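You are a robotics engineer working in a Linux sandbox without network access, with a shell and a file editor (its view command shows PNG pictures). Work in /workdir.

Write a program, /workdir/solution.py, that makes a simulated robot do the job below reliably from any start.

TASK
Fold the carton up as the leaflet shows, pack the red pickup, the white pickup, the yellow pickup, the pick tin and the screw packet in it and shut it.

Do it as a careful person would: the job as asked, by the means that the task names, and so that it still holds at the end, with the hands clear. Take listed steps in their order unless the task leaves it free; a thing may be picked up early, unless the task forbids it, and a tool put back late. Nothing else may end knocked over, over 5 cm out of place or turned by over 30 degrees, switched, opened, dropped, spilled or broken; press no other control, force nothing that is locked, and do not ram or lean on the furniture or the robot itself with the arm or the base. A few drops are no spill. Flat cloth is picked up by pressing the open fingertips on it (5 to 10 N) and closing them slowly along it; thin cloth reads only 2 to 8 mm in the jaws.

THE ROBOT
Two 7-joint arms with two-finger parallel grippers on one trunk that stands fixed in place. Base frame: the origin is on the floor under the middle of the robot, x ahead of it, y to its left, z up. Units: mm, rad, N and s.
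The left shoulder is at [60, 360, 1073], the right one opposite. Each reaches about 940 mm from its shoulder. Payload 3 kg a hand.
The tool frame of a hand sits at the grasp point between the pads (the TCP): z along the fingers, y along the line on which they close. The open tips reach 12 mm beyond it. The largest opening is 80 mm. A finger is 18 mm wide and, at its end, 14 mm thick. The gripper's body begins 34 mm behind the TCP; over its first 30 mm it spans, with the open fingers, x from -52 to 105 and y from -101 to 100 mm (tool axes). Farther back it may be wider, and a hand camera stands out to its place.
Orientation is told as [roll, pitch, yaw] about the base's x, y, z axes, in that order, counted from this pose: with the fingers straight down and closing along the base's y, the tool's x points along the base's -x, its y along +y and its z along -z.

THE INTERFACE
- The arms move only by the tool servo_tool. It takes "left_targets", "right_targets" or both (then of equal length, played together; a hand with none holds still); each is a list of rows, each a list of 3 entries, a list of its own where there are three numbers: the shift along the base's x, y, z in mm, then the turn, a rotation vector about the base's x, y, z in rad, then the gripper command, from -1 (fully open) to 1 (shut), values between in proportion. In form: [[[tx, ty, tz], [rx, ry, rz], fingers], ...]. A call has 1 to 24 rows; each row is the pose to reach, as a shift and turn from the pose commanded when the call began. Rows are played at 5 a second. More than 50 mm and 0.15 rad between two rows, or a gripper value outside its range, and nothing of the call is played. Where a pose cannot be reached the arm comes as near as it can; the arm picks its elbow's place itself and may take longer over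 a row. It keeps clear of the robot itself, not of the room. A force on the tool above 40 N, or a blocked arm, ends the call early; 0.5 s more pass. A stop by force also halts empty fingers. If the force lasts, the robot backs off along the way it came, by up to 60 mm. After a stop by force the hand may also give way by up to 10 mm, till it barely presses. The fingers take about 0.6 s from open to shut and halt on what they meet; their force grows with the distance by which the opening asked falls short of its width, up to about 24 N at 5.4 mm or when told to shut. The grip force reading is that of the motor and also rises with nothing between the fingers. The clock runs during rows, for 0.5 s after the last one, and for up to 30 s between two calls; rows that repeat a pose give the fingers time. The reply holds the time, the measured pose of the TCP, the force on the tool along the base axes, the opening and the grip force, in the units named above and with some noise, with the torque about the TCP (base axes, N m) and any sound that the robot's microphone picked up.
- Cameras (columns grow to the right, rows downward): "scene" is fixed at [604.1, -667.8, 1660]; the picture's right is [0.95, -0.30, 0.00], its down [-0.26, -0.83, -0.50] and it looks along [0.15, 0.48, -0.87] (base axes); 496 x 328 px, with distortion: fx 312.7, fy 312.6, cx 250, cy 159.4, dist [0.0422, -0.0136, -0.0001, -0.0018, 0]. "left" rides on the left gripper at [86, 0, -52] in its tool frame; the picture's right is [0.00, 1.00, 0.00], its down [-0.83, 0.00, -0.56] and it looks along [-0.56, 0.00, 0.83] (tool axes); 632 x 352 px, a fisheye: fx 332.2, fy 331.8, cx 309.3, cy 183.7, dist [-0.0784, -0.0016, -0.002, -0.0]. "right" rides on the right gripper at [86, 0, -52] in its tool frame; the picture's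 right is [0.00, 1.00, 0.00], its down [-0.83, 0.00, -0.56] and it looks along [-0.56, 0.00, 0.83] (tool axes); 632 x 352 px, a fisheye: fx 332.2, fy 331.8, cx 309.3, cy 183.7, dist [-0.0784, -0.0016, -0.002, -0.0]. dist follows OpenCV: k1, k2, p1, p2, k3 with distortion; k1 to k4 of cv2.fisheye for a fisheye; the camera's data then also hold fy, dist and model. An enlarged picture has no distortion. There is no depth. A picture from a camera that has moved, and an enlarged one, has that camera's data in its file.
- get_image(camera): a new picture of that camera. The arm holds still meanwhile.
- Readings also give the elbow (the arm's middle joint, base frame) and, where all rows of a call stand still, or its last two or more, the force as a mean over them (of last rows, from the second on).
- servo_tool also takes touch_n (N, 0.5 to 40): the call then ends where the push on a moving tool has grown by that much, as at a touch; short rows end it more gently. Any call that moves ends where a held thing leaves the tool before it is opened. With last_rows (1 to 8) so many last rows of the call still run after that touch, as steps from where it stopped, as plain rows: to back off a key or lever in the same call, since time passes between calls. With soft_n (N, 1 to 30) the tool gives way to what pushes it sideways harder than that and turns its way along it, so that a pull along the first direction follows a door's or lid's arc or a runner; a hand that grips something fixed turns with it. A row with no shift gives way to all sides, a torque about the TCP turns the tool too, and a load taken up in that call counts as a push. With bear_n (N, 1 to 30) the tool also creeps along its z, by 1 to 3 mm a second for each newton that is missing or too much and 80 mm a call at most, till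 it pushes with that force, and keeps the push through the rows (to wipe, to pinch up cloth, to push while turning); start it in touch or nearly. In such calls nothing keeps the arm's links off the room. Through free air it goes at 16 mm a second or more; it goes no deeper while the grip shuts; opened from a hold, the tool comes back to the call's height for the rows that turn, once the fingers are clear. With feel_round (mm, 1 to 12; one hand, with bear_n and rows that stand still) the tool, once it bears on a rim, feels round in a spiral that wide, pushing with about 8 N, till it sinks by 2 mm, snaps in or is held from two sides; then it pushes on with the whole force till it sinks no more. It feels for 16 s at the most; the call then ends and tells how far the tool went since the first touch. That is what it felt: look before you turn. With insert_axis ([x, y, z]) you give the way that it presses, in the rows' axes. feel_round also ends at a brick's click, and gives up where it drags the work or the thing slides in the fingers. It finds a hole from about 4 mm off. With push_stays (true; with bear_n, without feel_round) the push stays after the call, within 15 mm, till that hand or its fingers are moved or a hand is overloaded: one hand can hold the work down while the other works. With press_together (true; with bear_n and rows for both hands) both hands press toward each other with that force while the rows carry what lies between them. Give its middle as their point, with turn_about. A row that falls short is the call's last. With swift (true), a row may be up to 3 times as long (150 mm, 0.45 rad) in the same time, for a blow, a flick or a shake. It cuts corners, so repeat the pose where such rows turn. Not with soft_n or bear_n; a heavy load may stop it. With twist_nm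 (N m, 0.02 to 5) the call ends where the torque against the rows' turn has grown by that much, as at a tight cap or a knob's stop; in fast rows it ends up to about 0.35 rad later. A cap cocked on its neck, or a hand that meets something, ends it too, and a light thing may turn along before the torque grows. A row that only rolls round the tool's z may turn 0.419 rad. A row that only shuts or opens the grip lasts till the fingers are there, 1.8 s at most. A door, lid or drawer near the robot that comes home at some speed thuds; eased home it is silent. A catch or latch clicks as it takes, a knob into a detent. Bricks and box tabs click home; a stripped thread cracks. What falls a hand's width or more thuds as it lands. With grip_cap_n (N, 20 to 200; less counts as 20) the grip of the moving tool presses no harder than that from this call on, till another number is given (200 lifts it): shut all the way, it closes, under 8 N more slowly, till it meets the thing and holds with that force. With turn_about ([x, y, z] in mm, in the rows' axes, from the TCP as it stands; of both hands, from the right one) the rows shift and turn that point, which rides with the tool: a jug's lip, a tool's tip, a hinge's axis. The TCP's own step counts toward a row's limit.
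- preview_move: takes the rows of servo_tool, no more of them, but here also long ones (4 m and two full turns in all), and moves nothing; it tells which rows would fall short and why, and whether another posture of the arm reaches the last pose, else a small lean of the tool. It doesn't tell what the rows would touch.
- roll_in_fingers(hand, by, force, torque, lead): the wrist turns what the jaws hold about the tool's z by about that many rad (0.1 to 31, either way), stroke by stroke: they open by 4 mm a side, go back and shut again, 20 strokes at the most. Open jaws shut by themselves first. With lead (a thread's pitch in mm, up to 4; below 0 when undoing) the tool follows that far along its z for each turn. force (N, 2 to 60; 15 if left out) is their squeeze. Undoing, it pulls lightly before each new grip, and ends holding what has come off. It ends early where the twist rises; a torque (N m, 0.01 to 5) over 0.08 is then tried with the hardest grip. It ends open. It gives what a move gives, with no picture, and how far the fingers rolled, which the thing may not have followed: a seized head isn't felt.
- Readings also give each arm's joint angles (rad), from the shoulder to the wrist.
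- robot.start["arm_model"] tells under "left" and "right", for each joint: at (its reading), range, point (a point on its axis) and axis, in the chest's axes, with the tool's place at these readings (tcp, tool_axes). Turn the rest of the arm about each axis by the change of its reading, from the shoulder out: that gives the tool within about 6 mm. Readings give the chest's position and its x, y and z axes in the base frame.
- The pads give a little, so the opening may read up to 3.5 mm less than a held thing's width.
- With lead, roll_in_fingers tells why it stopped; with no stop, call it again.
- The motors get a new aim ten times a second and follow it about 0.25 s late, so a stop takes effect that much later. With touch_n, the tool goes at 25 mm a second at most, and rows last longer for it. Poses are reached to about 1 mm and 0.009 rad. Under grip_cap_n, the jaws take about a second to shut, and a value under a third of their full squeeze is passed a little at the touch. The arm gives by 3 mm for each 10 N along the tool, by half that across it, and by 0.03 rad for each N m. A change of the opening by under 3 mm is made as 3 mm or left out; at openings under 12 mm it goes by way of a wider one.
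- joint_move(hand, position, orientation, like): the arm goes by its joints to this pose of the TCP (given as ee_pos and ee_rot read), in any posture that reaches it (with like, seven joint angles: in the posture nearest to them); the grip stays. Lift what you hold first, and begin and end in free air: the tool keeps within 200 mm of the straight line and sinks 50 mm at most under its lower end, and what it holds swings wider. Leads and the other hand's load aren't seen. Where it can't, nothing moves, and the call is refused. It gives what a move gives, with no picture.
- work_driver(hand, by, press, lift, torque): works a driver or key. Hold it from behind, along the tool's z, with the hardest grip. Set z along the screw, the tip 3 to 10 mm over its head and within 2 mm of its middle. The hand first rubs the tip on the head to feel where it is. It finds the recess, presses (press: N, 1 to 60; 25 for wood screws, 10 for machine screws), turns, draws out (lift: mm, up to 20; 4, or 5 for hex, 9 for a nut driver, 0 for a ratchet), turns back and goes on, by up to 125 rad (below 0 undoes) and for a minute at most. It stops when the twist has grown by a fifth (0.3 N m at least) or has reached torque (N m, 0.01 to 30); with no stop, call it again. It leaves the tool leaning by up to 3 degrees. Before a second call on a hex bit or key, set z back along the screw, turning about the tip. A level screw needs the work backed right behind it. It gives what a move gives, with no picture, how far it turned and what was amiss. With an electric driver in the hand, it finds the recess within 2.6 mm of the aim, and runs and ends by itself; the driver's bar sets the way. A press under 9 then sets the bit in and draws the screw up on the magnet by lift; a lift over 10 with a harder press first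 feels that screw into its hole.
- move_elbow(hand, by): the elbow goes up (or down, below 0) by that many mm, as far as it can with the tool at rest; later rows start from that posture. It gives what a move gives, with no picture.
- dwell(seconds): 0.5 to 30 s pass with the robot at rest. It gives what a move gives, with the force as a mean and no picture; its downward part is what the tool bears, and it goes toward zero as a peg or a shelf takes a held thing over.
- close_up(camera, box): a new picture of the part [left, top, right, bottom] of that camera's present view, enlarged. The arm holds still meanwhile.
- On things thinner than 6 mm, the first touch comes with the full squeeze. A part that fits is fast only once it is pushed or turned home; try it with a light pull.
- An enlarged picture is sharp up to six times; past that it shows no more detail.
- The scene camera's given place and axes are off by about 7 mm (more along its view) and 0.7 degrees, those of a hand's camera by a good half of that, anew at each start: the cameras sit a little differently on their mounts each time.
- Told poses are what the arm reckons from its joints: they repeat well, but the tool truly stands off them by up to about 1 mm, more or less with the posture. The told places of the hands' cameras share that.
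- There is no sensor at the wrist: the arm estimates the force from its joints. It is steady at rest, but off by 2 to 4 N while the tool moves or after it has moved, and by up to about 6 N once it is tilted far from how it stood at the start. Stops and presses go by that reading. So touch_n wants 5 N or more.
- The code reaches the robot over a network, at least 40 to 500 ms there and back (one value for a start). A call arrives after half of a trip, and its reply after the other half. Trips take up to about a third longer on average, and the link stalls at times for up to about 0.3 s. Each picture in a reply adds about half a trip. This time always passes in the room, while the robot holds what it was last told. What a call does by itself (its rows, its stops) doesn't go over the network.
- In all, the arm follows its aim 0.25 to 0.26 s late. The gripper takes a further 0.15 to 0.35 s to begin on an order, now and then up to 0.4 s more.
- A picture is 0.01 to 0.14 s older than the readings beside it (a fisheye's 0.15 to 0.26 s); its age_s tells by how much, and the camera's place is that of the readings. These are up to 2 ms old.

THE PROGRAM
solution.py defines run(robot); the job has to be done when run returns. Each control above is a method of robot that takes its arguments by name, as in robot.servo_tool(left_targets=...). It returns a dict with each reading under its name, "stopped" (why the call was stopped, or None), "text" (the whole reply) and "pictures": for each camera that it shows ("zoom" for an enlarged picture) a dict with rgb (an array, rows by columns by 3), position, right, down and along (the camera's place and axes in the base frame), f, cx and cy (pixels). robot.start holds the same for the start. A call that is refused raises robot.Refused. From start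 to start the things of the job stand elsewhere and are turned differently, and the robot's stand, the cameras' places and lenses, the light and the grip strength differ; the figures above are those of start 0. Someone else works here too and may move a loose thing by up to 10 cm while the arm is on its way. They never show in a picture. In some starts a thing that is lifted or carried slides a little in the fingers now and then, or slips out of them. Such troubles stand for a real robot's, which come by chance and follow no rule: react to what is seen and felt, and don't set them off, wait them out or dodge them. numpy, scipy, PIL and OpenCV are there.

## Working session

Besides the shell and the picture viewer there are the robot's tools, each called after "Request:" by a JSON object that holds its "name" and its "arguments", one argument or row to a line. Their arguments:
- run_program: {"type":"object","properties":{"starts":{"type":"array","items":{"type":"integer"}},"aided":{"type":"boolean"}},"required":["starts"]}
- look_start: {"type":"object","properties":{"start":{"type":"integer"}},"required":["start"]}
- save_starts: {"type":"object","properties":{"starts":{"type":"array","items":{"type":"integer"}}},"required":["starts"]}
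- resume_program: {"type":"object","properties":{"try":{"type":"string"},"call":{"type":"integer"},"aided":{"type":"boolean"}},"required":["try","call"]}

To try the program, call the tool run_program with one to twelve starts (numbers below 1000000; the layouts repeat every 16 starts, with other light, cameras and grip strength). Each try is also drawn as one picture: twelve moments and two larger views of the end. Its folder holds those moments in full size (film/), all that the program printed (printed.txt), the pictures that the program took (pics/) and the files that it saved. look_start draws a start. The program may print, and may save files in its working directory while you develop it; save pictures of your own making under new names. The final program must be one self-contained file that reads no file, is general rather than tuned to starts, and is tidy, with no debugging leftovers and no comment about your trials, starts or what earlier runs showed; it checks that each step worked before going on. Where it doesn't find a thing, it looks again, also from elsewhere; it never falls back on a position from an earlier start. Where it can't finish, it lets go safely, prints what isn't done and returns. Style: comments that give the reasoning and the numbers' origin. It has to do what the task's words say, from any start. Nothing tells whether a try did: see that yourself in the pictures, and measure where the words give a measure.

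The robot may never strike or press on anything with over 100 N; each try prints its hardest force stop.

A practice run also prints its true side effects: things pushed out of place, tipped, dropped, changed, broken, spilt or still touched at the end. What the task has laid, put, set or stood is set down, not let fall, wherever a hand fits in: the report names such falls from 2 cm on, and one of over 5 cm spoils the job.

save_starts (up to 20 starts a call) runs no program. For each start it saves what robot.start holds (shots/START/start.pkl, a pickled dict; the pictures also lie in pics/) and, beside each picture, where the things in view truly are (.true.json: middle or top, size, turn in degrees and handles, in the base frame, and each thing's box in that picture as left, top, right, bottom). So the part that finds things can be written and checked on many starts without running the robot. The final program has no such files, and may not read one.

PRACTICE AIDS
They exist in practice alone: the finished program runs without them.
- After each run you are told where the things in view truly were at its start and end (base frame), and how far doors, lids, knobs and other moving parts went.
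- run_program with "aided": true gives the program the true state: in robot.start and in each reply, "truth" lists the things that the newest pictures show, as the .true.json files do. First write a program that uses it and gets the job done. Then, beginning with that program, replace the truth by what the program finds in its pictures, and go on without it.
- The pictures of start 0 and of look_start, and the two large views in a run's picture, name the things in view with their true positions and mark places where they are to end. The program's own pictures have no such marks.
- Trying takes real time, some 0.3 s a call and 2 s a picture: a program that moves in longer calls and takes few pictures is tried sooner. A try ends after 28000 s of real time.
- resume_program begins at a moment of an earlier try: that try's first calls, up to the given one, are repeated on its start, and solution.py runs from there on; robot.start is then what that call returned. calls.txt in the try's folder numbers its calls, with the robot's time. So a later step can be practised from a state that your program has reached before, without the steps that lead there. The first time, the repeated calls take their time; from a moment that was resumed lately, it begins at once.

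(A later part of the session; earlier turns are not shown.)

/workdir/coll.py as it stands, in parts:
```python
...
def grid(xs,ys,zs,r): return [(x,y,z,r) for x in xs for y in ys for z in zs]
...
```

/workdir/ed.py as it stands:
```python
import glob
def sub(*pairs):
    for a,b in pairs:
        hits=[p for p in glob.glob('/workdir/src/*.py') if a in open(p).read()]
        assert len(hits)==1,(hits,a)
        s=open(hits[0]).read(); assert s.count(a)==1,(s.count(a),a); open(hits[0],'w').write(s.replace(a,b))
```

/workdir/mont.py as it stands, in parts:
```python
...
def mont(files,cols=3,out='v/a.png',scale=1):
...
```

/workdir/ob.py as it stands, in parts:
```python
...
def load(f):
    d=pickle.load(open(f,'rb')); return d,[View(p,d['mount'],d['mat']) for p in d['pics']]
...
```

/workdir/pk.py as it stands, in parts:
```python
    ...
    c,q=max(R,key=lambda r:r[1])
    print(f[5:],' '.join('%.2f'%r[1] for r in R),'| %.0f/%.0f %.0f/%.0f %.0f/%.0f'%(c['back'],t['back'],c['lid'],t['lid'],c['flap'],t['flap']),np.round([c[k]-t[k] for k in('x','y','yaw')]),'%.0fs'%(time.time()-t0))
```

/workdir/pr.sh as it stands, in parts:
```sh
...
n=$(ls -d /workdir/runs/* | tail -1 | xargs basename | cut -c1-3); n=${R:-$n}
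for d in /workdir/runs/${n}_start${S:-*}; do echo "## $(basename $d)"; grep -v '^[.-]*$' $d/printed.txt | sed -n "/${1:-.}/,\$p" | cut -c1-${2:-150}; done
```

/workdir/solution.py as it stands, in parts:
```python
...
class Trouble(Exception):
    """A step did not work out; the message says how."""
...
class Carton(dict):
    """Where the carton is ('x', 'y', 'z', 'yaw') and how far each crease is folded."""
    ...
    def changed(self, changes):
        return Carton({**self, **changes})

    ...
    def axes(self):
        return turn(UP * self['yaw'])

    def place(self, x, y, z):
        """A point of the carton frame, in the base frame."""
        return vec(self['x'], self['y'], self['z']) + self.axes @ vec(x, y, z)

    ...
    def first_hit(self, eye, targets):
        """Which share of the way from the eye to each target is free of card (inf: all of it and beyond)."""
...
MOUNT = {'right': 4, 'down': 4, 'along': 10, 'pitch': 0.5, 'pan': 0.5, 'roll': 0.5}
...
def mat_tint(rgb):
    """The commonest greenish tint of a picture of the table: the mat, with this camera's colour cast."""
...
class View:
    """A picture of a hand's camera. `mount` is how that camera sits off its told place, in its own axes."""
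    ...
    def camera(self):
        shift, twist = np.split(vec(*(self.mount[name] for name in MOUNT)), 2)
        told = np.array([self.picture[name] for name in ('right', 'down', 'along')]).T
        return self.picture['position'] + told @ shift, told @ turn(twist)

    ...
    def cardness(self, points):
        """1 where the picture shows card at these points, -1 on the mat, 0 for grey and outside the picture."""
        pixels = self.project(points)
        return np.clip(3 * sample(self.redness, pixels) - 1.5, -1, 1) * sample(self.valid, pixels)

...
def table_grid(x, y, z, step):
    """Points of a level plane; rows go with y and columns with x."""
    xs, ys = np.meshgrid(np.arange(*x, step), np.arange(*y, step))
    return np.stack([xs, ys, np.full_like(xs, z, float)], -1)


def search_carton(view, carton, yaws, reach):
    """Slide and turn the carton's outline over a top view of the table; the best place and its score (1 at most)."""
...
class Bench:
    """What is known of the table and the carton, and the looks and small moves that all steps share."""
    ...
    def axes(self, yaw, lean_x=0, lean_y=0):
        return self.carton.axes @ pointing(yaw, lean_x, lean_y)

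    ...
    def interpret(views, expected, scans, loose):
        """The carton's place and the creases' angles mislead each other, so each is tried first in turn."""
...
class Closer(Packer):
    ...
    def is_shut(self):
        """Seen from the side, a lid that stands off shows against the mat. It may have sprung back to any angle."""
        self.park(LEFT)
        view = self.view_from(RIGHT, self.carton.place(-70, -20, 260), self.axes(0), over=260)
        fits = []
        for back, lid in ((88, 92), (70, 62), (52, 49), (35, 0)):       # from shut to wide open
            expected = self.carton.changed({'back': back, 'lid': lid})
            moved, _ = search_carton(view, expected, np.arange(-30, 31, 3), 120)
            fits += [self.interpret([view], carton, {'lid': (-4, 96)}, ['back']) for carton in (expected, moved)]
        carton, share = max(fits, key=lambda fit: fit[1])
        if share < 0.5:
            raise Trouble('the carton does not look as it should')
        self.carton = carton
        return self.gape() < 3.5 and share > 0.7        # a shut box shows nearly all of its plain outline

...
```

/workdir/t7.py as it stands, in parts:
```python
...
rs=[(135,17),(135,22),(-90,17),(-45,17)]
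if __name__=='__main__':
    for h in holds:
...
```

```bash
cd /workdir && python3 -c "
from mont import mont
import glob
f=[ 'runs/107_start66/pics/578_right.png']+[sorted(glob.glob('runs/107_start%d/pics/*_right.png'%s))[i] for s,i in ((67,-2),(67,-1),(68,-2))]
mont(f,cols=2)"; cat src/c_vision.py
```

```text
# ---------------------------------------------------------------- seeing

# How far a hand's camera may sit off its told place and axes: as stated, with more along its view.
MOUNT = {'right': 4, 'down': 4, 'along': 10, 'pitch': 0.5, 'pan': 0.5, 'roll': 0.5}
CARD_REDNESS = 0.14     # (R-G)/(R+G) of card less that of the green mat, in light and shade alike


def tints(rgb):
    """Red against green and blue against green; as ratios they don't change in shadows."""
    red, green, blue = np.moveaxis(rgb, -1, 0)
    return np.stack([(red - green) / (red + green + 4), (blue - green) / (blue + green + 4)], -1)


def mat_tint(rgb):
    """The commonest greenish tint of a picture of the table: the mat, with this camera's colour cast."""
    smooth = cv2.blur(rgb.astype(np.float32), (7, 7))
    tint = tints(smooth)[smooth.sum(2) > 90]
    tint = tint[(tint[:, 0] < 0) & (tint[:, 1] < 0.04)]
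    if len(tint) < 2000:
        raise Trouble('the green mat is not in view')
    counts, bounds = np.histogram(tint[:, 0], 40, (-0.2, 0))
    return np.median(tint[abs(tint[:, 0] - bounds[counts.argmax()]) < 0.015], 0)


def sample(image, pixels):
    """The image's values at these pixels (any shape by 2), interpolated; 0 outside."""
    pixels = np.clip(pixels, -9, 9999).astype(np.float32)
    grid = pixels.reshape(len(pixels), -1, 2)
    values = cv2.remap(image, grid[..., 0], grid[..., 1], cv2.INTER_LINEAR)
    return values.reshape(pixels.shape[:-1] + image.shape[2:])


class View:
    """A picture of a hand's camera. `mount` is how that camera sits off its told place, in its own axes."""

    def __init__(self, picture, mount, mat):
        self.picture, self.mount = picture, mount
        self.rgb = cv2.GaussianBlur(picture['rgb'].astype(np.float32), (0, 0), 0.7)
        self.tint = (tints(self.rgb) - mat).astype(np.float32)
        self.redness = self.tint[..., 0] / CARD_REDNESS         # 0 on the mat, 1 on card
        self.light = np.log(self.rgb.sum(2) + 30)
        rows, columns = np.indices(self.light.shape)
        inside = np.hypot(columns - picture['cx'], rows - picture['cy']) < 0.9 * picture['f']  # the lens's circle
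        inside[:3] = inside[-3:] = inside[:, :3] = inside[:, -3:] = False
        self.valid = inside.astype(np.float32)

    def camera(self):
        shift, twist = np.split(vec(*(self.mount[name] for name in MOUNT)), 2)
        told = np.array([self.picture[name] for name in ('right', 'down', 'along')]).T
        return self.picture['position'] + told @ shift, told @ turn(twist)

    def project(self, points):
        """The pixels of these points, by the cv2.fisheye model."""
        eye, axes = self.camera()
        local = (points - eye) @ axes
        aside = np.maximum(np.hypot(local[..., 0], local[..., 1]), 1e-9)
        angle = np.minimum(np.arctan2(aside, local[..., 2]), 1.5)
        spread = angle * np.polyval([*self.picture['dist'][::-1], 1], angle ** 2) / aside
        focal = vec(self.picture['f'], self.picture['fy'])
        return local[..., :2] * spread[..., None] * focal + (self.picture['cx'], self.picture['cy'])

    def cardness(self, points):
        """1 where the picture shows card at these points, -1 on the mat, 0 for grey and outside the picture."""
        pixels = self.project(points)
        return np.clip(3 * sample(self.redness, pixels) - 1.5, -1, 1) * sample(self.valid, pixels)

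    def shows_mat(self, points):
        """Which points show the bare mat, and which lie in the picture at all."""
        pixels = self.project(points)
        tint = sample(cv2.blur(self.tint, (3, 3)), pixels)
        return np.linalg.norm(tint, axis=-1) < 0.045, sample(self.valid, pixels) > 0.99


def table_grid(x, y, z, step):
    """Points of a level plane; rows go with y and columns with x."""
    xs, ys = np.meshgrid(np.arange(*x, step), np.arange(*y, step))
    return np.stack([xs, ys, np.full_like(xs, z, float)], -1)


def search_carton(view, carton, yaws, reach):
    """Slide and turn the carton's outline over a top view of the table; the best place and its score (1 at most)."""
    step = 4.0
    origin = carton.place(0, 0, CARD)
    patch = table_grid((-400, 401), (-400, 401), 0, step) + origin
    covered = np.isfinite(carton.first_hit(view.camera()[0], patch.reshape(-1, 3))).reshape(patch.shape[:2])
    rim = (cv2.dilate(covered.astype(np.uint8), np.ones((13, 13))) > 0) & ~covered
    # The rim counts as much as the inside, so that the wooden floor, red like card all over, scores nothing.
    pattern = (covered / covered.sum() - rim / rim.sum()).astype(np.float32) / 2
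    span = 400 + step * round(reach / step)
    top = view.cardness(table_grid((-span, span + 1), (-span, span + 1), 0, step) + origin)
    best = (-1, carton)
    for yaw in yaws:
        turned = cv2.warpAffine(pattern, cv2.getRotationMatrix2D((100, 100), -float(yaw), 1), pattern.shape)
        _, score, _, (column, row) = cv2.minMaxLoc(cv2.matchTemplate(top, turned, cv2.TM_CCORR))
        if score > best[0]:
            best = score, carton.changed({'x': carton['x'] + column * step + 400 - span,
                                          'y': carton['y'] + row * step + 400 - span,
                                          'yaw': wrap(carton['yaw'] + yaw)})
    return best[1], best[0]


class Edges:
    """The edges that the carton should show in a view, and where the picture has them."""

    def __init__(self, view, carton):
        self.view = view
        eye = view.camera()[0]
        axes, shifts = carton.frames()
        unfolded = (EDGE_NEIGHBOUR >= 0) & ((axes[EDGE_PANEL, :, 2] * axes[EDGE_NEIGHBOUR, :, 2]).sum(1) > cos(20))
        axes, shifts = axes[EDGE_PANEL], shifts[EDGE_PANEL]
        middle = np.einsum('nij,nj->ni', axes, EDGE_POINT) + shifts
        out, face, sight = np.einsum('nij,nj->ni', axes, EDGE_OUT), axes[..., 2], unit(eye - middle)
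        # Of the two long corners of a cut edge, the outline is the one that lies farther out as seen from here.
        depth = -np.sign((out * sight).sum(1) * (face * sight).sum(1)) * CARD / 2
        point = middle + face * depth[:, None]
        along = np.cross(face, out)
        aside = unit(np.cross(along, sight))
        aside *= np.sign((aside * (out + face * depth[:, None] * 0.1)).sum(1))[:, None]
        distance = np.linalg.norm(eye - middle, axis=1)
        before, behind = np.split((carton.first_hit(eye, np.vstack([middle, point + 3 * aside])) - 1)
                                  * np.tile(distance, 2), 2)
        pixel = view.project(point)
        tangent = unit(view.project(point + along) - pixel + 1e-9)
        normal = tangent[:, ::-1] * (1, -1)
        normal *= np.sign((normal * (view.project(point + aside) - pixel)).sum(1))[:, None]
        # Keep what isn't hidden and has either the table or clearly more distant card behind it.
        keep = ((before > -5) & (behind > 8) & (sample(view.valid, pixel) > 0.99)
                & (abs((along * sight).sum(1)) < 0.95) & ~unfolded)
        self.panel, self.point = EDGE_PANEL[keep], (EDGE_POINT + UP * depth[:, None])[keep]
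        self.pixel, self.normal, self.tangent = pixel[keep], normal[keep], tangent[keep]
        self.outline = np.isinf(behind[keep])

    def strengths(self, offsets):
        """How much like an edge the picture is at these offsets (pixels) along each normal, about 0 to 1."""
        if not len(self.panel):
            return np.zeros((0, len(offsets)))
        line = self.pixel[:, None] + self.normal[:, None] * offsets[:, None]
        line = line[:, :, None] + self.tangent[:, None, None] * vec(-2, 0, 2)[:, None]
        across = 1.5 * self.normal[:, None, None]

        def drop(image):
            return (sample(image, line - across) - sample(image, line + across)).mean(2)

        # Against the mat the change of tint is sure. Against wood or other card there is only that of shade.
        reddish = np.minimum(*(sample(self.view.redness, line + side).mean(2) for side in (-across, across))) > 0.65
        shade = np.minimum(abs(drop(self.view.light)) * 1.5, 0.6) * reddish
        strength = np.maximum(drop(self.view.redness) * (self.outline[:, None] & ~reddish), shade)
        return strength * (sample(self.view.valid, line).min(2) > 0.99)

    def find(self, reach):
        """Look up to `reach` pixels to both sides for the picture's edge; near ones are preferred."""
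        offsets = np.arange(-reach - 1, reach + 1.1, 0.5)
        strength = self.strengths(offsets)
        peak = np.zeros_like(strength)
        peak[:, 1:-1] = strength[:, 1:-1] * (strength[:, 1:-1] >= np.maximum(strength[:, :-2], strength[:, 2:]))
        at = (peak * np.exp(-0.5 * (offsets / reach) ** 2)).argmax(1)
        height = peak[np.arange(len(at)), at]
        top = np.maximum(strength - 0.6 * height[:, None], 0) * (abs(offsets - offsets[at, None]) <= 2)
        self.offset = (top * offsets).sum(1) / (top.sum(1) + 1e-9)
        on_mat = sample(self.view.redness, (self.pixel + self.normal * (self.offset[:, None] + 3))[:, None])[:, 0] < 0.3
        self.weight = np.clip((height - 0.15) * 2.5, 0, 1) * np.where(on_mat, 1, 0.2)

    def misfit(self, frames):
        """How far (pixels) the edges of a carton with these panel frames lie off the found ones."""
        axes, shifts = frames
        point = np.einsum('nij,nj->ni', axes[self.panel], self.point) + shifts[self.panel]
        return ((self.view.project(point) - self.pixel) * self.normal).sum(1) - self.offset


def fit_carton(views, carton, spreads, mounts=(), reaches=(14, 8, 4, 3), ignore=()):
    """Fit the carton to its edges in the views.

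    `spreads` names the values that may change, each with how far off it is likely to be. The camera mounts
    in `mounts` are fitted too, in place; the panels beyond the creases in `ignore` are left out.
    Returns the carton and the share of its outline that was found.
    """
    carton = Carton(carton)
    free = [(carton, name, carton[name], spread) for name, spread in spreads.items()]
    free += [(mount, name, 0, spread) for mount in mounts for name, spread in MOUNT.items()]
    stiffness = np.array([spread ** -2.0 for *_, spread in free])

    def misfit():
        frames = carton.frames()
        return np.concatenate([e.misfit(frames) for e in edges])

    for reach in reaches:
        edges = [Edges(view, carton) for view in views]
        for e in edges:
            e.find(reach)
        weight = np.concatenate([e.weight * ~np.isin(e.panel, panels_beyond(ignore)) for e in edges])
        now, slopes = misfit(), []
        for owner, name, *_ in free:
            owner[name] += 0.05
            slopes.append((misfit() - now) / 0.05)
            owner[name] -= 0.05
        slopes = np.array(slopes).T
        off_prior = np.array([owner[name] - prior for owner, name, prior, _ in free])
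        change = np.zeros(len(free))
        for scale in np.linspace(reach, reach / 5, 6):      # wrong matches lose their weight step by step
            trust = weight / (1 + ((now + slopes @ change) / scale) ** 2) ** 2
            change = -np.linalg.solve(slopes.T * trust @ slopes + np.diag(stiffness),
                                      slopes.T @ (trust * now) + stiffness * off_prior)
        for (owner, name, *_), step in zip(free, change):
            owner[name] += step
    found = ((abs(misfit()) < 2) & (weight > 0.04))[np.concatenate([e.outline for e in edges])]
    return carton, found.sum() / max(len(found), 30)


def scan_crease(views, carton, crease, angles):
    """The angle, of those given, at which the edges of this crease's panels match the views best."""
    scores = []
    for angle in angles:
        score = 0
        for view in views:
            edges = Edges(view, carton.changed({crease: angle}))
            strength = np.minimum(edges.strengths(vec(-2, -1, 0, 1, 2)).max(1), 0.5)
            score += (strength - 0.12)[np.isin(edges.panel, panels_beyond([crease]))].sum()     # grain: up to 0.12
        scores.append(score)
    return float(angles[int(np.argmax(scores))])


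def table_front(views, z):
    """The table's front edge: its x at y = 0 and how far it is turned.

    It is found where the mat begins; the wooden border round the mat is 24 mm wide.
    """
    grid = table_grid((420, 760), (-640, 60), z, 2.0)
    points = []
    for view in views:
        mat, seen = view.shows_mat(grid)
        mat = cv2.morphologyEx((mat & seen).astype(np.uint8), cv2.MORPH_OPEN, np.ones((5, 3)))
        wood = view.cardness(grid) > 0.5
        for row, column in enumerate(mat.argmax(1)):
            if column > 6 and wood[row, column - 5:column - 2].all():
                points.append(grid[row, column, :2] - (1, 0))
    if len(points) < 60:
        raise Trouble("the table's front edge is not in view")
    x, y = np.array(points).T
    # Where the blank covers the border the mat seems to begin farther out, so take the line that most rows share.
    lines = [(slope, middle) for slope in np.arange(-0.3, 0.3, 0.01) for middle in np.arange(440, 720, 2.0)]
    slope, middle = max(lines, key=lambda k: np.sum(abs(x - k[1] - k[0] * y) < 3) - np.sum(x - k[1] - k[0] * y < -6))
    near = abs(x - middle - slope * y) < 4
    slope, middle = np.polyfit(y[near], x[near], 1)
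    return middle - 24, -math.degrees(math.atan(slope))
```

View /workdir/v/a.png

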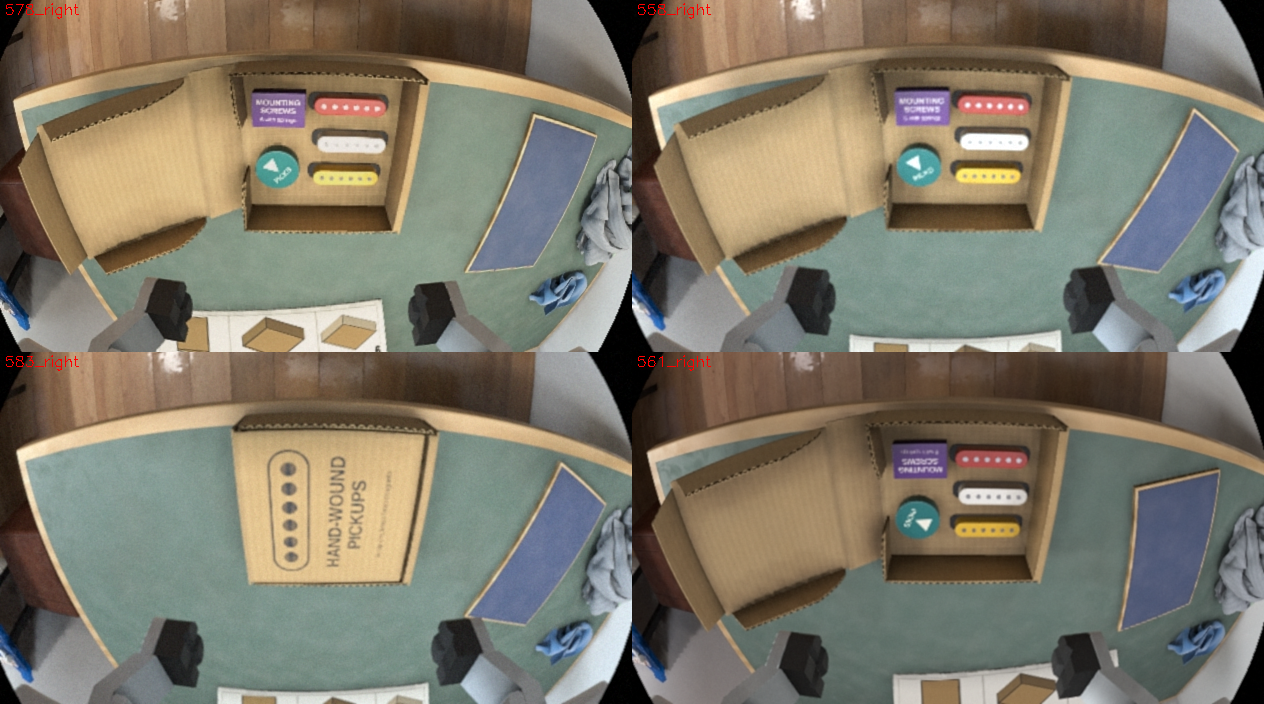

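```bash
cd /workdir && ls runs/*/peek_*.pkl | wc -l; cat runs/107_start66/pics/578_right.json | head -c 600; echo; sed -n '/^class Carton/,/^def /p' src/b_model.py | head -90
```

```text
32
{"position": [472.1, -151.0, 1051.8], "right": [-0.002, 1.0, 0.0024], "down": [0.8238, 0.0003, 0.5669], "along": [0.5669, 0.0031, -0.8238], "f": 332.2, "cx": 309.3, "cy": 183.7, "fy": 331.8, "dist": [-0.0784, -0.0016, -0.002, -0.0], "model": "fisheye", "age_s": 0.177}
class Carton(dict):
    """Where the carton is ('x', 'y', 'z', 'yaw') and how far each crease is folded."""

    @classmethod
    def flat(cls, x, y, z, yaw):
        return cls(dict.fromkeys(CREASES, 0.0), x=x, y=y, z=z, yaw=yaw)

    def changed(self, changes):
        return Carton({**self, **changes})

    @property
    def axes(self):
        return turn(UP * self['yaw'])

    def place(self, x, y, z):
        """A point of the carton frame, in the base frame."""
        return vec(self['x'], self['y'], self['z']) + self.axes @ vec(x, y, z)

    def frames(self):
        """For each panel, the rotation and the shift that take its flat points to the base frame."""
        done = {}
        for name, (parent, crease, out, _) in PANELS.items():
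            if parent is None:
                done[name] = self.axes, self.place(0, 0, 0)
            else:
                axes, shift = done[parent]
                pivot = vec(*crease, CARD / 2)
                fold = turn(vec(out[1], -out[0], 0) * self[name])
                done[name] = axes @ fold, shift + axes @ (pivot - fold @ pivot)
        return np.array([f[0] for f in done.values()]), np.array([f[1] for f in done.values()])

    def first_hit(self, eye, targets):
        """Which share of the way from the eye to each target is free of card (inf: all of it and beyond)."""
        nearest = np.full(len(targets), np.inf)
        for i, (axes, shift) in enumerate(zip(*self.frames())):
            start, way = (eye - shift) @ axes, (targets - eye) @ axes
            share = (CARD / 2 - start[2]) / np.where(way[:, 2] == 0, 1e-9, way[:, 2])
            cell = np.clip((start[:2] + share[:, None] * way[:, :2] + (150, 350)) * 2, 0, (599, 1119)).astype(int)
            hit = (PANEL_MAP[cell[:, 1], cell[:, 0]] == i) & (share > 0)
            nearest[hit] = np.minimum(nearest, share)[hit]
        return nearest
```

```bash
cd /workdir && python3 - <<'F'
from ed import sub
sub(('''class Edges:
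    """The edges that''','''def area_match(view, carton, grid):
    """From -1 to 1: how far a grid on the table shows card where this carton would hide it, and mat elsewhere."""
    covered = np.isfinite(carton.first_hit(view.camera()[0], grid.reshape(-1, 3))).reshape(grid.shape[:2])
    return np.mean(view.cardness(grid) * np.where(covered, 1, -1))


class Edges:
    """The edges that'''),
('''        carton, share = max(fits, key=lambda fit: fit[1])
        if share < 0.5:
            raise Trouble('the carton does not look''','''        # By its edges alone an open tray can pass for a shut box, but the lid then covers the mat behind it.
        around = table_grid((-40, 160), (-280, 120), 0, 5) @ self.carton.axes.T + self.carton.place(0, 0, 0)
        carton, share = max(fits, key=lambda fit: fit[1] + area_match(view, fit[0], around))
        if share < 0.5:
            raise Trouble('the carton does not look'''))
F
./mk Try "end"; cat > ev_shut.py <<'F'
import sys,glob,pickle,json,numpy as np
from PIL import Image
from multiprocessing import Pool
import cv2; cv2.setNumThreads(1)
import solution as S
from solution import *
def fits_of(view,prior):
    fits=[]
    for back,lid in ((88,92),(70,62),(52,49),(35,0)):
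        e=prior.changed({'back':back,'lid':lid}); m,_=search_carton(view,e,np.arange(-30,31,3),120)
        fits+=[Bench.interpret([view],c,{'lid':(-4,96)},['back']) for c in (e,m)]
    around=table_grid((-40,160),(-280,120),0,5)@prior.axes.T+prior.place(0,0,0)
    return [(c,s,area_match(view,c,around)) for c,s in fits]
def one(f):
    if f.endswith('pkl'):
        d=pickle.load(open(f,'rb')); view=View(d['pic'],d['mount'],d['mat']); prior=Carton(d['prior']); t=d['true']; tr=t and '%.0f/%.0f'%(t['back'],t['lid'])
    else:
        p={k:(np.array(v) if isinstance(v,list) else v) for k,v in json.load(open(f[:-3]+'json')).items()}; p['rgb']=np.array(Image.open(f).convert('RGB'))
        first=sorted(glob.glob(f.rsplit('/',1)[0]+'/*_right.png'))[1]
        view=View(p,dict.fromkeys(MOUNT,0.),mat_tint(np.array(Image.open(first).convert('RGB'))))
        prior=Carton(P0); prior.update(x=p['position'][0]+156,y=p['position'][1]+20,yaw=0); tr=''
    F=fits_of(view,prior); fm=lambda r:'%.0f/%.0f s%.2f a%.2f'%(r[0]['back'],r[0]['lid'],r[1],r[2])
    old=max(F,key=lambda r:r[1]); new=max(F,key=lambda r:r[1]+r[2]); sh=lambda r:180-r[0]['back']-r[0]['lid']<3.5
    other=[r for r in F if sh(r)!=sh(new)]
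    return f"{f[5:].replace('_start','/').replace('/pics','')[:18]:18} {tr:6} new {fm(new):22} {'' if old is new else 'OLD '+fm(old)} margin {min([new[1]+new[2]-r[1]-r[2] for r in other] or [9]):.2f}"
P0=pickle.load(open(sorted(glob.glob('runs/*/peek_*.pkl'))[-1],'rb'))['prior']
if __name__=='__main__':
    fs=sorted(glob.glob('runs/*/peek_*.pkl')) if sys.argv[1]=='p' else [f for d in sorted(glob.glob('runs/'+sys.argv[1]+'_*')) if 'shut.' in open(d+'/printed.txt').read() for f in sorted(glob.glob(d+'/pics/*_right.png'))[-2+('start66' in d):]]
    with Pool(8) as p: print('\n'.join(p.map(one,fs)))
F
python3 ev_shut.py p; python3 ev_shut.py 107
```

```text
079/10/peek_before 91/65  new 84/83 s0.74 a0.97       margin 9.00
079/10/peek_home.p 88/95  new 94/87 s0.80 a0.96       margin 0.14
079/10/peek_last0. 88/95  new 89/91 s0.75 a0.89       margin 0.20
079/10/peek_last1. 88/95  new 88/92 s0.73 a0.94       margin 0.01
079/10/peek_last2. 88/95  new 94/87 s0.87 a0.97       margin 0.36
079/10/peek_tucked 87/83  new 91/80 s0.78 a0.98       margin 9.00
080/10/peek_437.pk 35/-1  new 34/-1 s0.83 a0.90       margin 0.96
080/10/peek_458.pk 89/93  new 87/91 s0.91 a0.97       margin 0.57
081/12/peek_422.pk 35/-1  new 34/0 s0.87 a0.89        margin 1.00
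081/12/peek_443.pk 88/93  new 87/92 s0.91 a0.98       margin 0.55
081/2/peek_422.pkl 35/-1  new 32/2 s0.86 a0.88        margin 1.00
081/2/peek_443.pkl 88/93  new 87/92 s0.95 a0.90       margin 0.57
081/4/peek_437.pkl 33/-1  new 32/0 s0.85 a0.88        margin 0.95
081/4/peek_458.pkl 88/94  new 87/92 s0.95 a0.98       margin 0.58
084/16/peek_508.pk 34/-1  new 31/3 s0.88 a0.80        margin 0.85
084/16/peek_529.pk 88/93  new 86/92 s0.95 a0.75       margin 0.58
084/17/peek_494.pk 35/-1  new 33/2 s0.93 a0.89        margin 1.03
084/17/peek_515.pk 88/94  new 87/92 s0.94 a0.98       margin 0.53
084/23/peek_490.pk 35/-1  new 34/-0 s0.92 a0.90       margin 0.98
084/23/peek_511.pk 88/94  new 87/91 s0.94 a0.97       margin 0.49
084/24/peek_488.pk 34/-1  new 34/-1 s0.93 a0.90       margin 0.94
084/24/peek_509.pk 88/93  new 87/92 s0.94 a0.98       margin 0.51
084/27/peek_495.pk 35/-1  new 33/1 s0.87 a0.91        margin 1.03
084/27/peek_516.pk 88/93  new 87/92 s0.96 a0.99       margin 0.58
084/31/peek_499.pk 35/-1  new 30/1 s0.63 a0.58        margin 0.33
084/31/peek_520.pk 88/94  new 86/93 s0.94 a0.65      OLD 86/93 s0.94 a0.65 margin 0.53
093/25/peek_522.pk 35/-1  new 35/-2 s0.79 a0.88       margin 0.85
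093/25/peek_539.pk 52/49  new 53/47 s0.88 a0.84       margin 0.58
093/25/peek_555.pk 52/50  new 54/47 s0.83 a0.89       margin 0.40
094/25/peek_511.pk 35/-1  new 36/-2 s0.72 a0.89       margin 0.85
094/25/peek_528.pk 52/49  new 54/46 s0.82 a0.85       margin 0.56
094/25/peek_546.pk 88/93  new 87/92 s0.87 a0.96       margin 0.57
107/66/578_right.p        new 34/-1 s0.70 a0.91       margin 0.92
107/67/558_right.p        new 33/-0 s0.80 a0.91       margin 0.90
107/67/583_right.p        new 87/91 s0.95 a0.98       margin 0.62
107/68/561_right.p        new 32/3 s0.72 a0.91        margin 0.95
107/68/585_right.p        new 87/92 s0.92 a0.98       margin 0.88
107/69/643_right.p        new 34/1 s0.81 a0.89       OLD 93/85 s0.82 a0.02 margin 0.86
107/69/667_right.p        new 85/93 s0.95 a0.96       margin 0.63
107/74/601_right.p        new 33/0 s0.70 a0.84        margin 1.00
107/74/625_right.p        new 91/89 s0.85 a0.96       margin 0.45
107/76/624_right.p        new 35/-1 s0.74 a0.88       margin 0.82
107/76/648_right.p        new 84/93 s0.78 a0.61       margin 0.29
107/77/562_right.p        new 32/0 s0.70 a0.87        margin 0.83
107/77/586_right.p        new 89/90 s0.84 a0.93       margin 0.61
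107/78/571_right.p        new 32/0 s0.76 a0.77       OLD 94/85 s0.78 a0.08 margin 0.67
107/78/595_right.p        new 86/92 s0.95 a0.72       margin 0.70
```

```bash
cd /workdir
cat > seq.py <<'F'
import glob,os,sys
d=glob.glob(f'runs/{sys.argv[1]}_start{sys.argv[2]}')[0]; lo=int(sys.argv[3]); hi=int(sys.argv[4]) if len(sys.argv)>4 else 9999
L=[l.split() for l in open(d+'/calls.txt') if l[0].isdigit()]
pics=[os.path.basename(p)[:5] for p in sorted(glob.glob(d+'/pics/*.png')) if '/000_' not in p]
t=0; o=[]
for l in L:
    c=int(l[0]); p=pics.pop(0) if l[-1]=='get_image' else None
    if lo<=c<=hi: o.append(f'[{c}:{p}]' if p else '%.1f'%(float(l[1])-t))
    t=float(l[1])
print(' '.join(o))
F
mv seq.py cseq.py; python3 cseq.py 107 74 335 545; echo; python3 cseq.py 107 69 335 480
```

```text
3.4 1.1 [337:386_r] 1.6 2.6 1.7 1.0 [342:392_r] 3.8 1.0 [345:395_l] 2.6 1.0 [348:398_r] 2.2 1.0 [351:401_l] 2.0 4.0 2.8 1.0 1.3 1.0 [358:408_r] 2.7 2.2 5.1 3.0 1.0 1.3 1.0 [366:417_r] 1.4 1.3 1.0 [370:421_l] 1.5 1.0 [373:424_r] 2.8 1.0 [376:427_l] 1.8 4.0 2.9 1.0 1.3 1.0 [383:434_r] 3.0 2.0 5.2 2.8 1.1 1.2 1.0 [391:443_r] 1.5 1.7 1.1 [395:447_l] 1.4 1.0 [398:450_r] 3.0 1.0 [401:453_l] 1.9 3.9 3.0 1.0 1.2 1.1 [408:460_r] 3.8 2.2 5.1 2.8 1.1 1.2 1.0 [416:468_r] 1.4 1.7 1.1 [420:473_l] 1.4 1.0 [423:476_r] 3.2 1.0 [426:479_l] 4.0 3.4 3.1 2.7 1.0 1.2 1.1 [434:487_r] 1.4 3.9 1.0 [438:491_l] 4.1 2.9 2.3 1.6 1.0 1.3 1.0 [446:499_r] 1.4 3.8 1.0 [450:504_l] 2.0 4.1 3.0 1.0 1.2 1.1 [457:511_r] 4.0 2.6 5.2 3.0 1.1 1.2 1.0 [465:519_r] 1.8 1.3 1.0 [469:523_l] 1.4 1.1 [472:526_r] 3.7 1.0 [475:529_l] 4.1 3.4 4.6 1.7 1.0 1.2 1.1 [483:538_r] 1.4 3.8 1.1 [487:542_l] 1.2 [489:544_l] 2.2 4.0 2.8 1.2 1.2 1.1 [496:551_r] 3.7 2.6 5.2 3.1 1.0 1.2 1.1 [504:559_r] 1.8 2.3 1.0 [508:564_l] 1.3 1.1 [511:567_r] 2.4 1.0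 [514:570_l] 1.4 1.0 [517:573_r] 1.6 1.0 [520:576_l] 1.3 1.1 [523:579_r] 1.6 1.0 [526:582_l] 1.4 1.0 [529:585_r] 2.1 1.0 [532:588_l] 1.3 1.1 [535:591_r] 2.1 1.1 [538:594_l] 1.3 1.1 [541:597_r] 4.2 3.5 1.0 [545:601_r]

1.8 2.7 2.0 1.1 [339:389_r] 4.0 1.2 [342:392_l] 2.8 1.1 [345:395_r] 2.3 1.2 [348:398_l] 1.6 4.0 3.2 1.2 1.4 1.1 [355:405_r] 2.8 2.8 5.2 3.2 1.1 1.4 1.2 [363:414_r] 2.2 2.1 1.2 [367:418_l] 4.2 3.2 0.9 1.0 2.7 1.4 1.2 [375:426_r] 4.0 1.1 [378:429_l] 1.6 1.2 [381:432_r] 3.6 1.1 [384:435_l] 2.1 4.0 3.0 1.2 1.4 1.1 [391:443_r] 3.0 2.4 2.3 1.4 2.4 1.3 2.4 1.4 2.8 2.0 3.2 2.8 1.2 1.3 1.2 [407:459_r] 1.6 2.1 1.2 [411:463_l] 1.7 1.1 [414:467_l] 1.4 [416:469_l] 2.4 4.1 3.0 1.2 1.4 1.1 [423:476_r] 3.2 2.4 5.0 3.2 1.2 1.4 1.1 [431:484_r] 1.6 1.4 1.2 [435:488_l] 1.7 1.1 [438:491_r] 2.8 1.1 [441:494_l] 2.1 4.0 3.2 1.1 1.4 1.2 [448:502_r] 2.3 4.1 3.2 2.8 1.2 1.3 1.2 [456:510_r] 1.5 2.1 1.2 [460:514_l] 2.4 1.2 [463:517_l] 1.4 [465:519_l] 2.4 4.1 2.8 1.2 1.3 1.2 [472:526_r] 3.4 2.3 5.3 3.1 1.2 1.4 1.1 [480:535_r]
```

```bash
cd /workdir && python3 -c "
from mont import mont
f=lambda s,l:['runs/107_start%d/pics/%s.png'%(s,n) for n in l.split()]
mont(f(74,'479_left 491_left 504_left 529_left 542_left 564_left')+f(69,'418_left 429_left 435_left 459_right 463_left 467_left'),cols=3,scale=.62)"
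```

```text
(no output)
```

View /workdir/v/a.png

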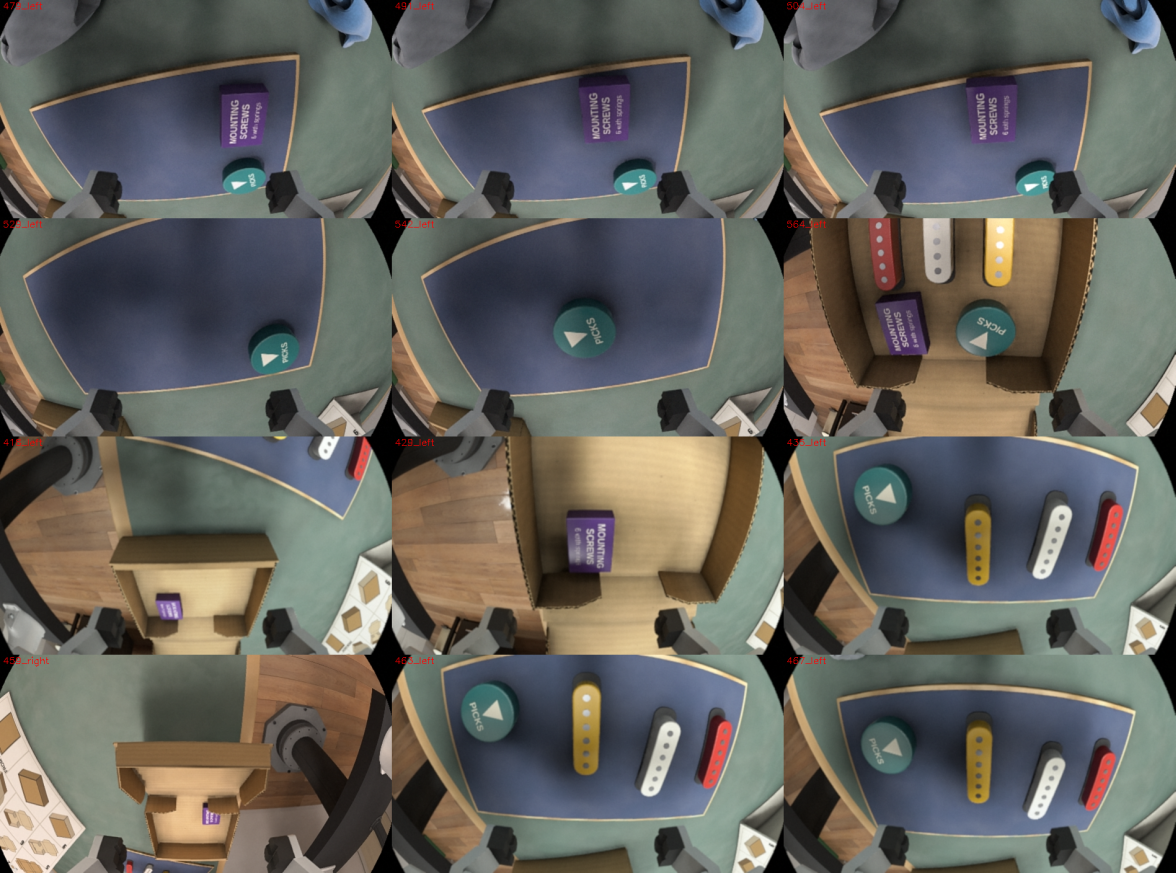

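```bash
cd /workdir && ./fin && cp solution.py final_108.py && rm -rf src_108 && cp -r src src_108 && diff final_107.py solution.py
```

```text
1840 lines
282a283,288
> def area_match(view, carton, grid):
>     """From -1 to 1: how far a grid on the table shows card where this carton would hide it, and mat elsewhere."""
>     covered = np.isfinite(carton.first_hit(view.camera()[0], grid.reshape(-1, 3))).reshape(grid.shape[:2])
>     return np.mean(view.cardness(grid) * np.where(covered, 1, -1))
> 
> 
1785c1791,1793
<         carton, share = max(fits, key=lambda fit: fit[1])
---
>         # By its edges alone an open tray can pass for a shut box, but the lid then covers the mat behind it.
>         around = table_grid((-40, 160), (-280, 120), 0, 5) @ self.carton.axes.T + self.carton.place(0, 0, 0)
>         carton, share = max(fits, key=lambda fit: fit[1] + area_match(view, fit[0], around))
```

Request:
{"name": "run_program", "arguments": {
  "starts": [64,65,70,71,72,73,75,79,82,83]
}}

```text
start 64: the program ran to its end; ended at 1156 s after 615 calls; force stops 0; side effects: none; picture: runs/108_start64/film.png
truly, at the start (base frame, mm): carton middle [710.0, -218.0, 741.0], turned -169.0 degrees; red pickup middle [886.0, 119.0, 758.0], turned -84.0 degrees; carton inside top [711.0, -220.0, 743.0], turned -169.0 degrees; white pickup middle [829.0, 109.0, 758.0], turned -93.0 degrees; yellow pickup middle [771.0, 100.0, 758.0], turned -86.0 degrees; pick tin middle [696.0, 144.0, 757.0], turned -78.0 degrees; screw packet middle [698.0, 64.0, 757.0], turned -94.0 degrees; grey t-shirt middle [715.0, 356.0, 781.0], its own corners (two of the hem, then the upper outer ends) [[579.0, 400.0, 742.0], [715.0, 374.0, 741.0], [629.0, 279.0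, 743.0], [645.0, 434.0, 741.0]], the middle of its top edge [854.0, 347.0, 749.0], 13% lying open; packing board middle [782.0, 106.0, 744.0], turned -88.0 degrees; carton right side middle [601.0, -239.0, 741.0], turned to 0.0 degrees (shut 90.0, open 0.0); carton right front ear middle [580.0, -128.0, 741.0], turned to -0.0 degrees (shut 90.0, open 0.0); carton inner wall middle [680.0, -55.0, 741.0], turned to -0.0 degrees (shut 90.0, open 0.0); carton wall top middle [685.0, -82.0, 741.0], turned to -0.0 degrees (shut 90.0, open 0.0); carton right back ear middle [622.0, -348.0, 741.0], turned to 0.0 degrees (shut 90.0, open 0.0); carton front wall middle [690.0, -109.0, 741.0], turned to -0.0 degrees (shut 90.0, open 0.0); carton left front ear middle [799.0, -87.0, 741.0], turned to -0.0 degrees (shut 90.0, open 0.0)
truly, at the end (base frame, mm): carton middle [626.0, -128.0, 741.0], turned -180.0 degrees; red pickup middle [584.0, -102.0, 752.0], turned -90.0 degrees; carton inside top [626.0, -130.0, 743.0], turned -180.0 degrees; white pickup middle [625.0, -98.0, 752.0], turned -90.0 degrees; yellow pickup middle [664.0, -100.0, 752.0], turned -90.0 degrees; pick tin middle [655.0, -175.0, 751.0], turned -40.0 degrees; screw packet middle [587.0, -171.0, 751.0], turned -92.0 degrees; grey t-shirt middle [715.0, 356.0, 781.0], its own corners (two of the hem, then the upper outer ends) [[579.0, 400.0, 742.0], [715.0, 374.0, 741.0], [629.0, 279.0, 743.0], [645.0, 434.0, 741.0]], the middle of its top edge [854.0, 347.0, 749.0], 13% lying open; carton wall top middle [626.0, -45.0, 791.0], turned to 90.0 degrees (shut 90.0, open 0.0); carton front wall middle [626.0, -41.0, 766.0], turned to 89.4 degrees (shut 90.0, open 0.0); carton inner wall middle [626.0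, -48.0, 766.0], turned to 89.2 degrees (shut 90.0, open 0.0); packing board middle [782.0, 106.0, 744.0], turned -88.0 degrees; carton right side middle [540.0, -129.0, 766.0], turned to 90.2 degrees (shut 90.0, open 0.0); carton right lid wing middle [546.0, -133.0, 770.0], turned to 97.2 degrees (shut 90.0, open 0.0); carton lid middle [626.0, -135.0, 789.0], turned to 93.4 degrees (shut 90.0, open 0.0); carton right back ear middle [568.0, -212.0, 766.0], turned to 89.5 degrees (shut 90.0, open 0.0)
truly, parts that move: carton right side turns from 90 (shut) to 0 (open) degrees: 0 at the start, 0 to 139.4 on the way, 90.2 at the end; carton right front ear turns from 90 (shut) to 0 (open) degrees: -0 at the start, -6.2 to 122.6 on the way, 89.6 at the end; carton inner wall turns from 90 (shut) to 0 (open) degrees: -0 at the start, -0 to 109.1 on the way, 89.2 at the end; carton wall top turns from 90 (shut) to 0 (open) degrees: -0 at the start, -0.6 to 98.6 on the way, 90 at the end; carton right back ear turns from 90 (shut) to 0 (open) degrees: 0 at the start, -6.3 to 163.8 on the way, 89.5 at the end; carton front wall turns from 90 (shut) to 0 (open) degrees: -0 at the start, -0.7 to 93.9 on the way, 89.4 at the end; carton left front ear turns from 90 (shut) to 0 (open) degrees: -0 at the start, -16.6 to 127.1 on the way, 89.6 at the end; carton back wall turns from 90 (shut) to 0 (open) degrees: -0 at the start, -0.4 to 90.7 on the way, 87.5 at the end
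Trouble with packing the yellow pickup: it is not in the fingers.
Trouble with packing the yellow pickup: it is not in the fingers.
The carton is folded, packed and shut.

start 65: the program ran to its end; ended at 1201 s after 623 calls; force stops 1, the hardest at 40 N; side effects: none; picture: runs/108_start65/film.png
truly, at the start (base frame, mm): carton middle [738.0, -274.0, 741.0], turned 164.0 degrees; red pickup middle [874.0, 105.0, 758.0], turned -84.0 degrees; carton inside top [738.0, -276.0, 743.0], turned 164.0 degrees; white pickup middle [816.0, 96.0, 758.0], turned -93.0 degrees; yellow pickup middle [759.0, 86.0, 758.0], turned -86.0 degrees; pick tin middle [683.0, 130.0, 757.0], turned -78.0 degrees; screw packet middle [686.0, 50.0, 757.0], turned -94.0 degrees; grey t-shirt middle [765.0, 306.0, 781.0], its own corners (two of the hem, then the upper outer ends) [[629.0, 350.0, 742.0], [765.0, 324.0, 741.0], [679.0, 229.0, 743.0], [695.0, 385.0, 741.0]], the middle of its top edge [904.0, 297.0, 749.0], 13% lying open; carton right back ear middle [601.0, -350.0, 741.0], turned to 0.0 degrees (shut 90.0, open 0.0); carton right side middle [631.0, -243.0, 741.0], turned to 0.0 degrees (shut 90.0, open 0.0); packing board middle [769.0, 92.0, 744.0], turned -88.0 degrees; carton right lid wing middle [580.0, -458.0, 741.0], turned to 0.0 degrees (shut 90.0, open 0.0); carton back wall middle [708.0, -381.0, 741.0], turned to -0.0 degrees (shut 90.0, open 0.0); carton right front ear middle [663.0, -135.0, 741.0], turned to -0.0 degrees (shut 90.0, open 0.0); carton lid middle [678.0, -483.0, 741.0], turned to 0.0 degrees (shut 90.0, open 0.0); carton front wall middle [769.0, -167.0, 741.0], turned to -0.0 degrees (shut 90.0, open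 0.0)
truly, at the end (base frame, mm): carton middle [678.0, -127.0, 741.0], turned -180.0 degrees; red pickup middle [637.0, -101.0, 752.0], turned -90.0 degrees; carton inside top [678.0, -129.0, 743.0], turned -180.0 degrees; white pickup middle [677.0, -98.0, 752.0], turned -90.0 degrees; yellow pickup middle [717.0, -102.0, 752.0], turned -90.0 degrees; pick tin middle [708.0, -174.0, 751.0], turned -39.0 degrees; screw packet middle [638.0, -171.0, 751.0], turned -90.0 degrees; grey t-shirt middle [765.0, 306.0, 781.0], its own corners (two of the hem, then the upper outer ends) [[629.0, 350.0, 742.0], [765.0, 324.0, 741.0], [679.0, 229.0, 743.0], [695.0, 385.0, 741.0]], the middle of its top edge [904.0, 297.0, 749.0], 13% lying open; carton wall top middle [678.0, -44.0, 791.0], turned to 88.8 degrees (shut 90.0, open 0.0); carton front wall middle [678.0, -40.0, 766.0], turned to 89.4 degrees (shut 90.0, open 0.0); packing board middle [765.0, 94.0, 744.0], turned -88.0 degrees; carton inner wall middle [678.0, -48.0, 767.0], turned to 90.3 degrees (shut 90.0, open 0.0); carton right side middle [592.0, -128.0, 766.0], turned to 90.5 degrees (shut 90.0, open 0.0); carton right lid wing middle [598.0, -132.0, 771.0], turned to 97.2 degrees (shut 90.0, open 0.0); carton lid middle [678.0, -134.0, 790.0], turned to 92.8 degrees (shut 90.0, open 0.0); carton right back ear middle [620.0, -211.0, 766.0], turned to 89.5 degrees (shut 90.0, open 0.0)
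truly, parts that move: carton right back ear turns from 90 (shut) to 0 (open) degrees: 0 at the start, -7.2 to 165.5 on the way, 89.5 at the end; carton right side turns from 90 (shut) to 0 (open) degrees: 0 at the start, -0.4 to 140.2 on the way, 90.5 at the end; carton right lid wing turns from 90 (shut) to 0 (open) degrees: 0 at the start, 0 to 170.7 on the way, 97.2 at the end; carton back wall turns from 90 (shut) to 0 (open) degrees: -0 at the start, -0.4 to 90.7 on the way, 87.5 at the end; carton right front ear turns from 90 (shut) to 0 (open) degrees: -0 at the start, -7.1 to 124.5 on the way, 89.6 at the end; carton lid turns from 90 (shut) to 0 (open) degrees: 0 at the start, -3.6 to 92.8 on the way, 92.8 at the end; carton front wall turns from 90 (shut) to 0 (open) degrees: -0 at the start, -1.1 to 94.2 on the way, 89.4 at the end; carton wall top turns from 90 (shut) to 0 (open) degrees: -0 at the start, -0.5 to 98.7 on the way, 88.8 at the end
Trouble with rolling the front wall over: stopped in row 2 (left hand): the force on the tool passed its limit at 40 N.
Trouble with packing the screw packet: it slipped out of the fingers.
Trouble with packing the screw packet: it slipped out of the fingers.
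The carton is folded, packed and shut.

start 70: the program ran to its end; ended at 1117 s after 538 calls; force stops 0; side effects: none; picture: runs/108_start70/film.png
truly, at the start (base frame, mm): carton middle [697.0, -191.0, 741.0], turned -150.0 degrees; red pickup middle [822.0, 212.0, 758.0], turned -70.0 degrees; carton inside top [697.0, -192.0, 743.0], turned -150.0 degrees; white pickup middle [769.0, 189.0, 758.0], turned -79.0 degrees; yellow pickup middle [715.0, 165.0, 758.0], turned -72.0 degrees; pick tin middle [631.0, 190.0, 757.0], turned -64.0 degrees; screw packet middle [653.0, 113.0, 757.0], turned -80.0 degrees; carton right side middle [601.0, -247.0, 741.0], turned to 0.0 degrees (shut 90.0, open 0.0); carton right front ear middle [544.0, -150.0, 741.0], turned to -0.0 degrees (shut 90.0, open 0.0); carton front wall middle [640.0, -95.0, 741.0], turned to -0.0 degrees (shut 90.0, open 0.0); carton right back ear middle [657.0, -342.0, 741.0], turned to 0.0 degrees (shut 90.0, open 0.0); carton wall top middle [626.0, -71.0, 741.0], turned to -0.0 degrees (shut 90.0, open 0.0); carton inner wall middle [612.0, -47.0, 741.0], turned to -0.0 degrees (shut 90.0, open 0.0); packing board middle [724.0, 174.0, 744.0], turned -74.0 degrees; grey t-shirt middle [715.0, 456.0, 781.0], its own corners (two of the hem, then the upper outer ends) [[579.0, 500.0, 742.0], [715.0, 474.0, 741.0], [629.0, 379.0, 743.0], [645.0, 534.0, 741.0]], the middle of its top edge [854.0, 447.0, 749.0], 13% lying open; carton back wall middle [753.0, -287.0, 741.0], turned to -0.0 degrees (shut 90.0, open 0.0)
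truly, at the end (base frame, mm): carton middle [626.0, -131.0, 741.0], turned -179.0 degrees; red pickup middle [584.0, -104.0, 752.0], turned -89.0 degrees; carton inside top [626.0, -132.0, 743.0], turned -179.0 degrees; white pickup middle [624.0, -98.0, 752.0], turned -90.0 degrees; yellow pickup middle [664.0, -101.0, 752.0], turned -89.0 degrees; pick tin middle [654.0, -176.0, 751.0], turned -24.0 degrees; screw packet middle [585.0, -173.0, 751.0], turned -91.0 degrees; packing board middle [724.0, 174.0, 744.0], turned -74.0 degrees; carton wall top middle [624.0, -47.0, 790.0], turned to 90.6 degrees (shut 90.0, open 0.0); carton front wall middle [624.0, -44.0, 766.0], turned to 89.4 degrees (shut 90.0, open 0.0); carton inner wall middle [625.0, -51.0, 766.0], turned to 88.6 degrees (shut 90.0, open 0.0); grey t-shirt middle [715.0, 456.0, 781.0], its own corners (two of the hem, then the upper outer ends) [[579.0, 500.0, 742.0], [715.0, 474.0, 741.0], [629.0, 379.0, 743.0], [645.0, 534.0, 741.0]], the middle of its top edge [854.0, 447.0, 749.0], 13% lying open; carton right side middle [539.0, -132.0, 766.0], turned to 89.9 degrees (shut 90.0, open 0.0); carton right lid wing middle [546.0, -136.0, 769.0], turned to 97.5 degrees (shut 90.0, open 0.0); carton lid middle [626.0, -138.0, 788.0], turned to 94.0 degrees (shut 90.0, open 0.0); carton right back ear middle [568.0, -215.0, 766.0], turned to 89.7 degrees (shut 90.0, open 0.0)
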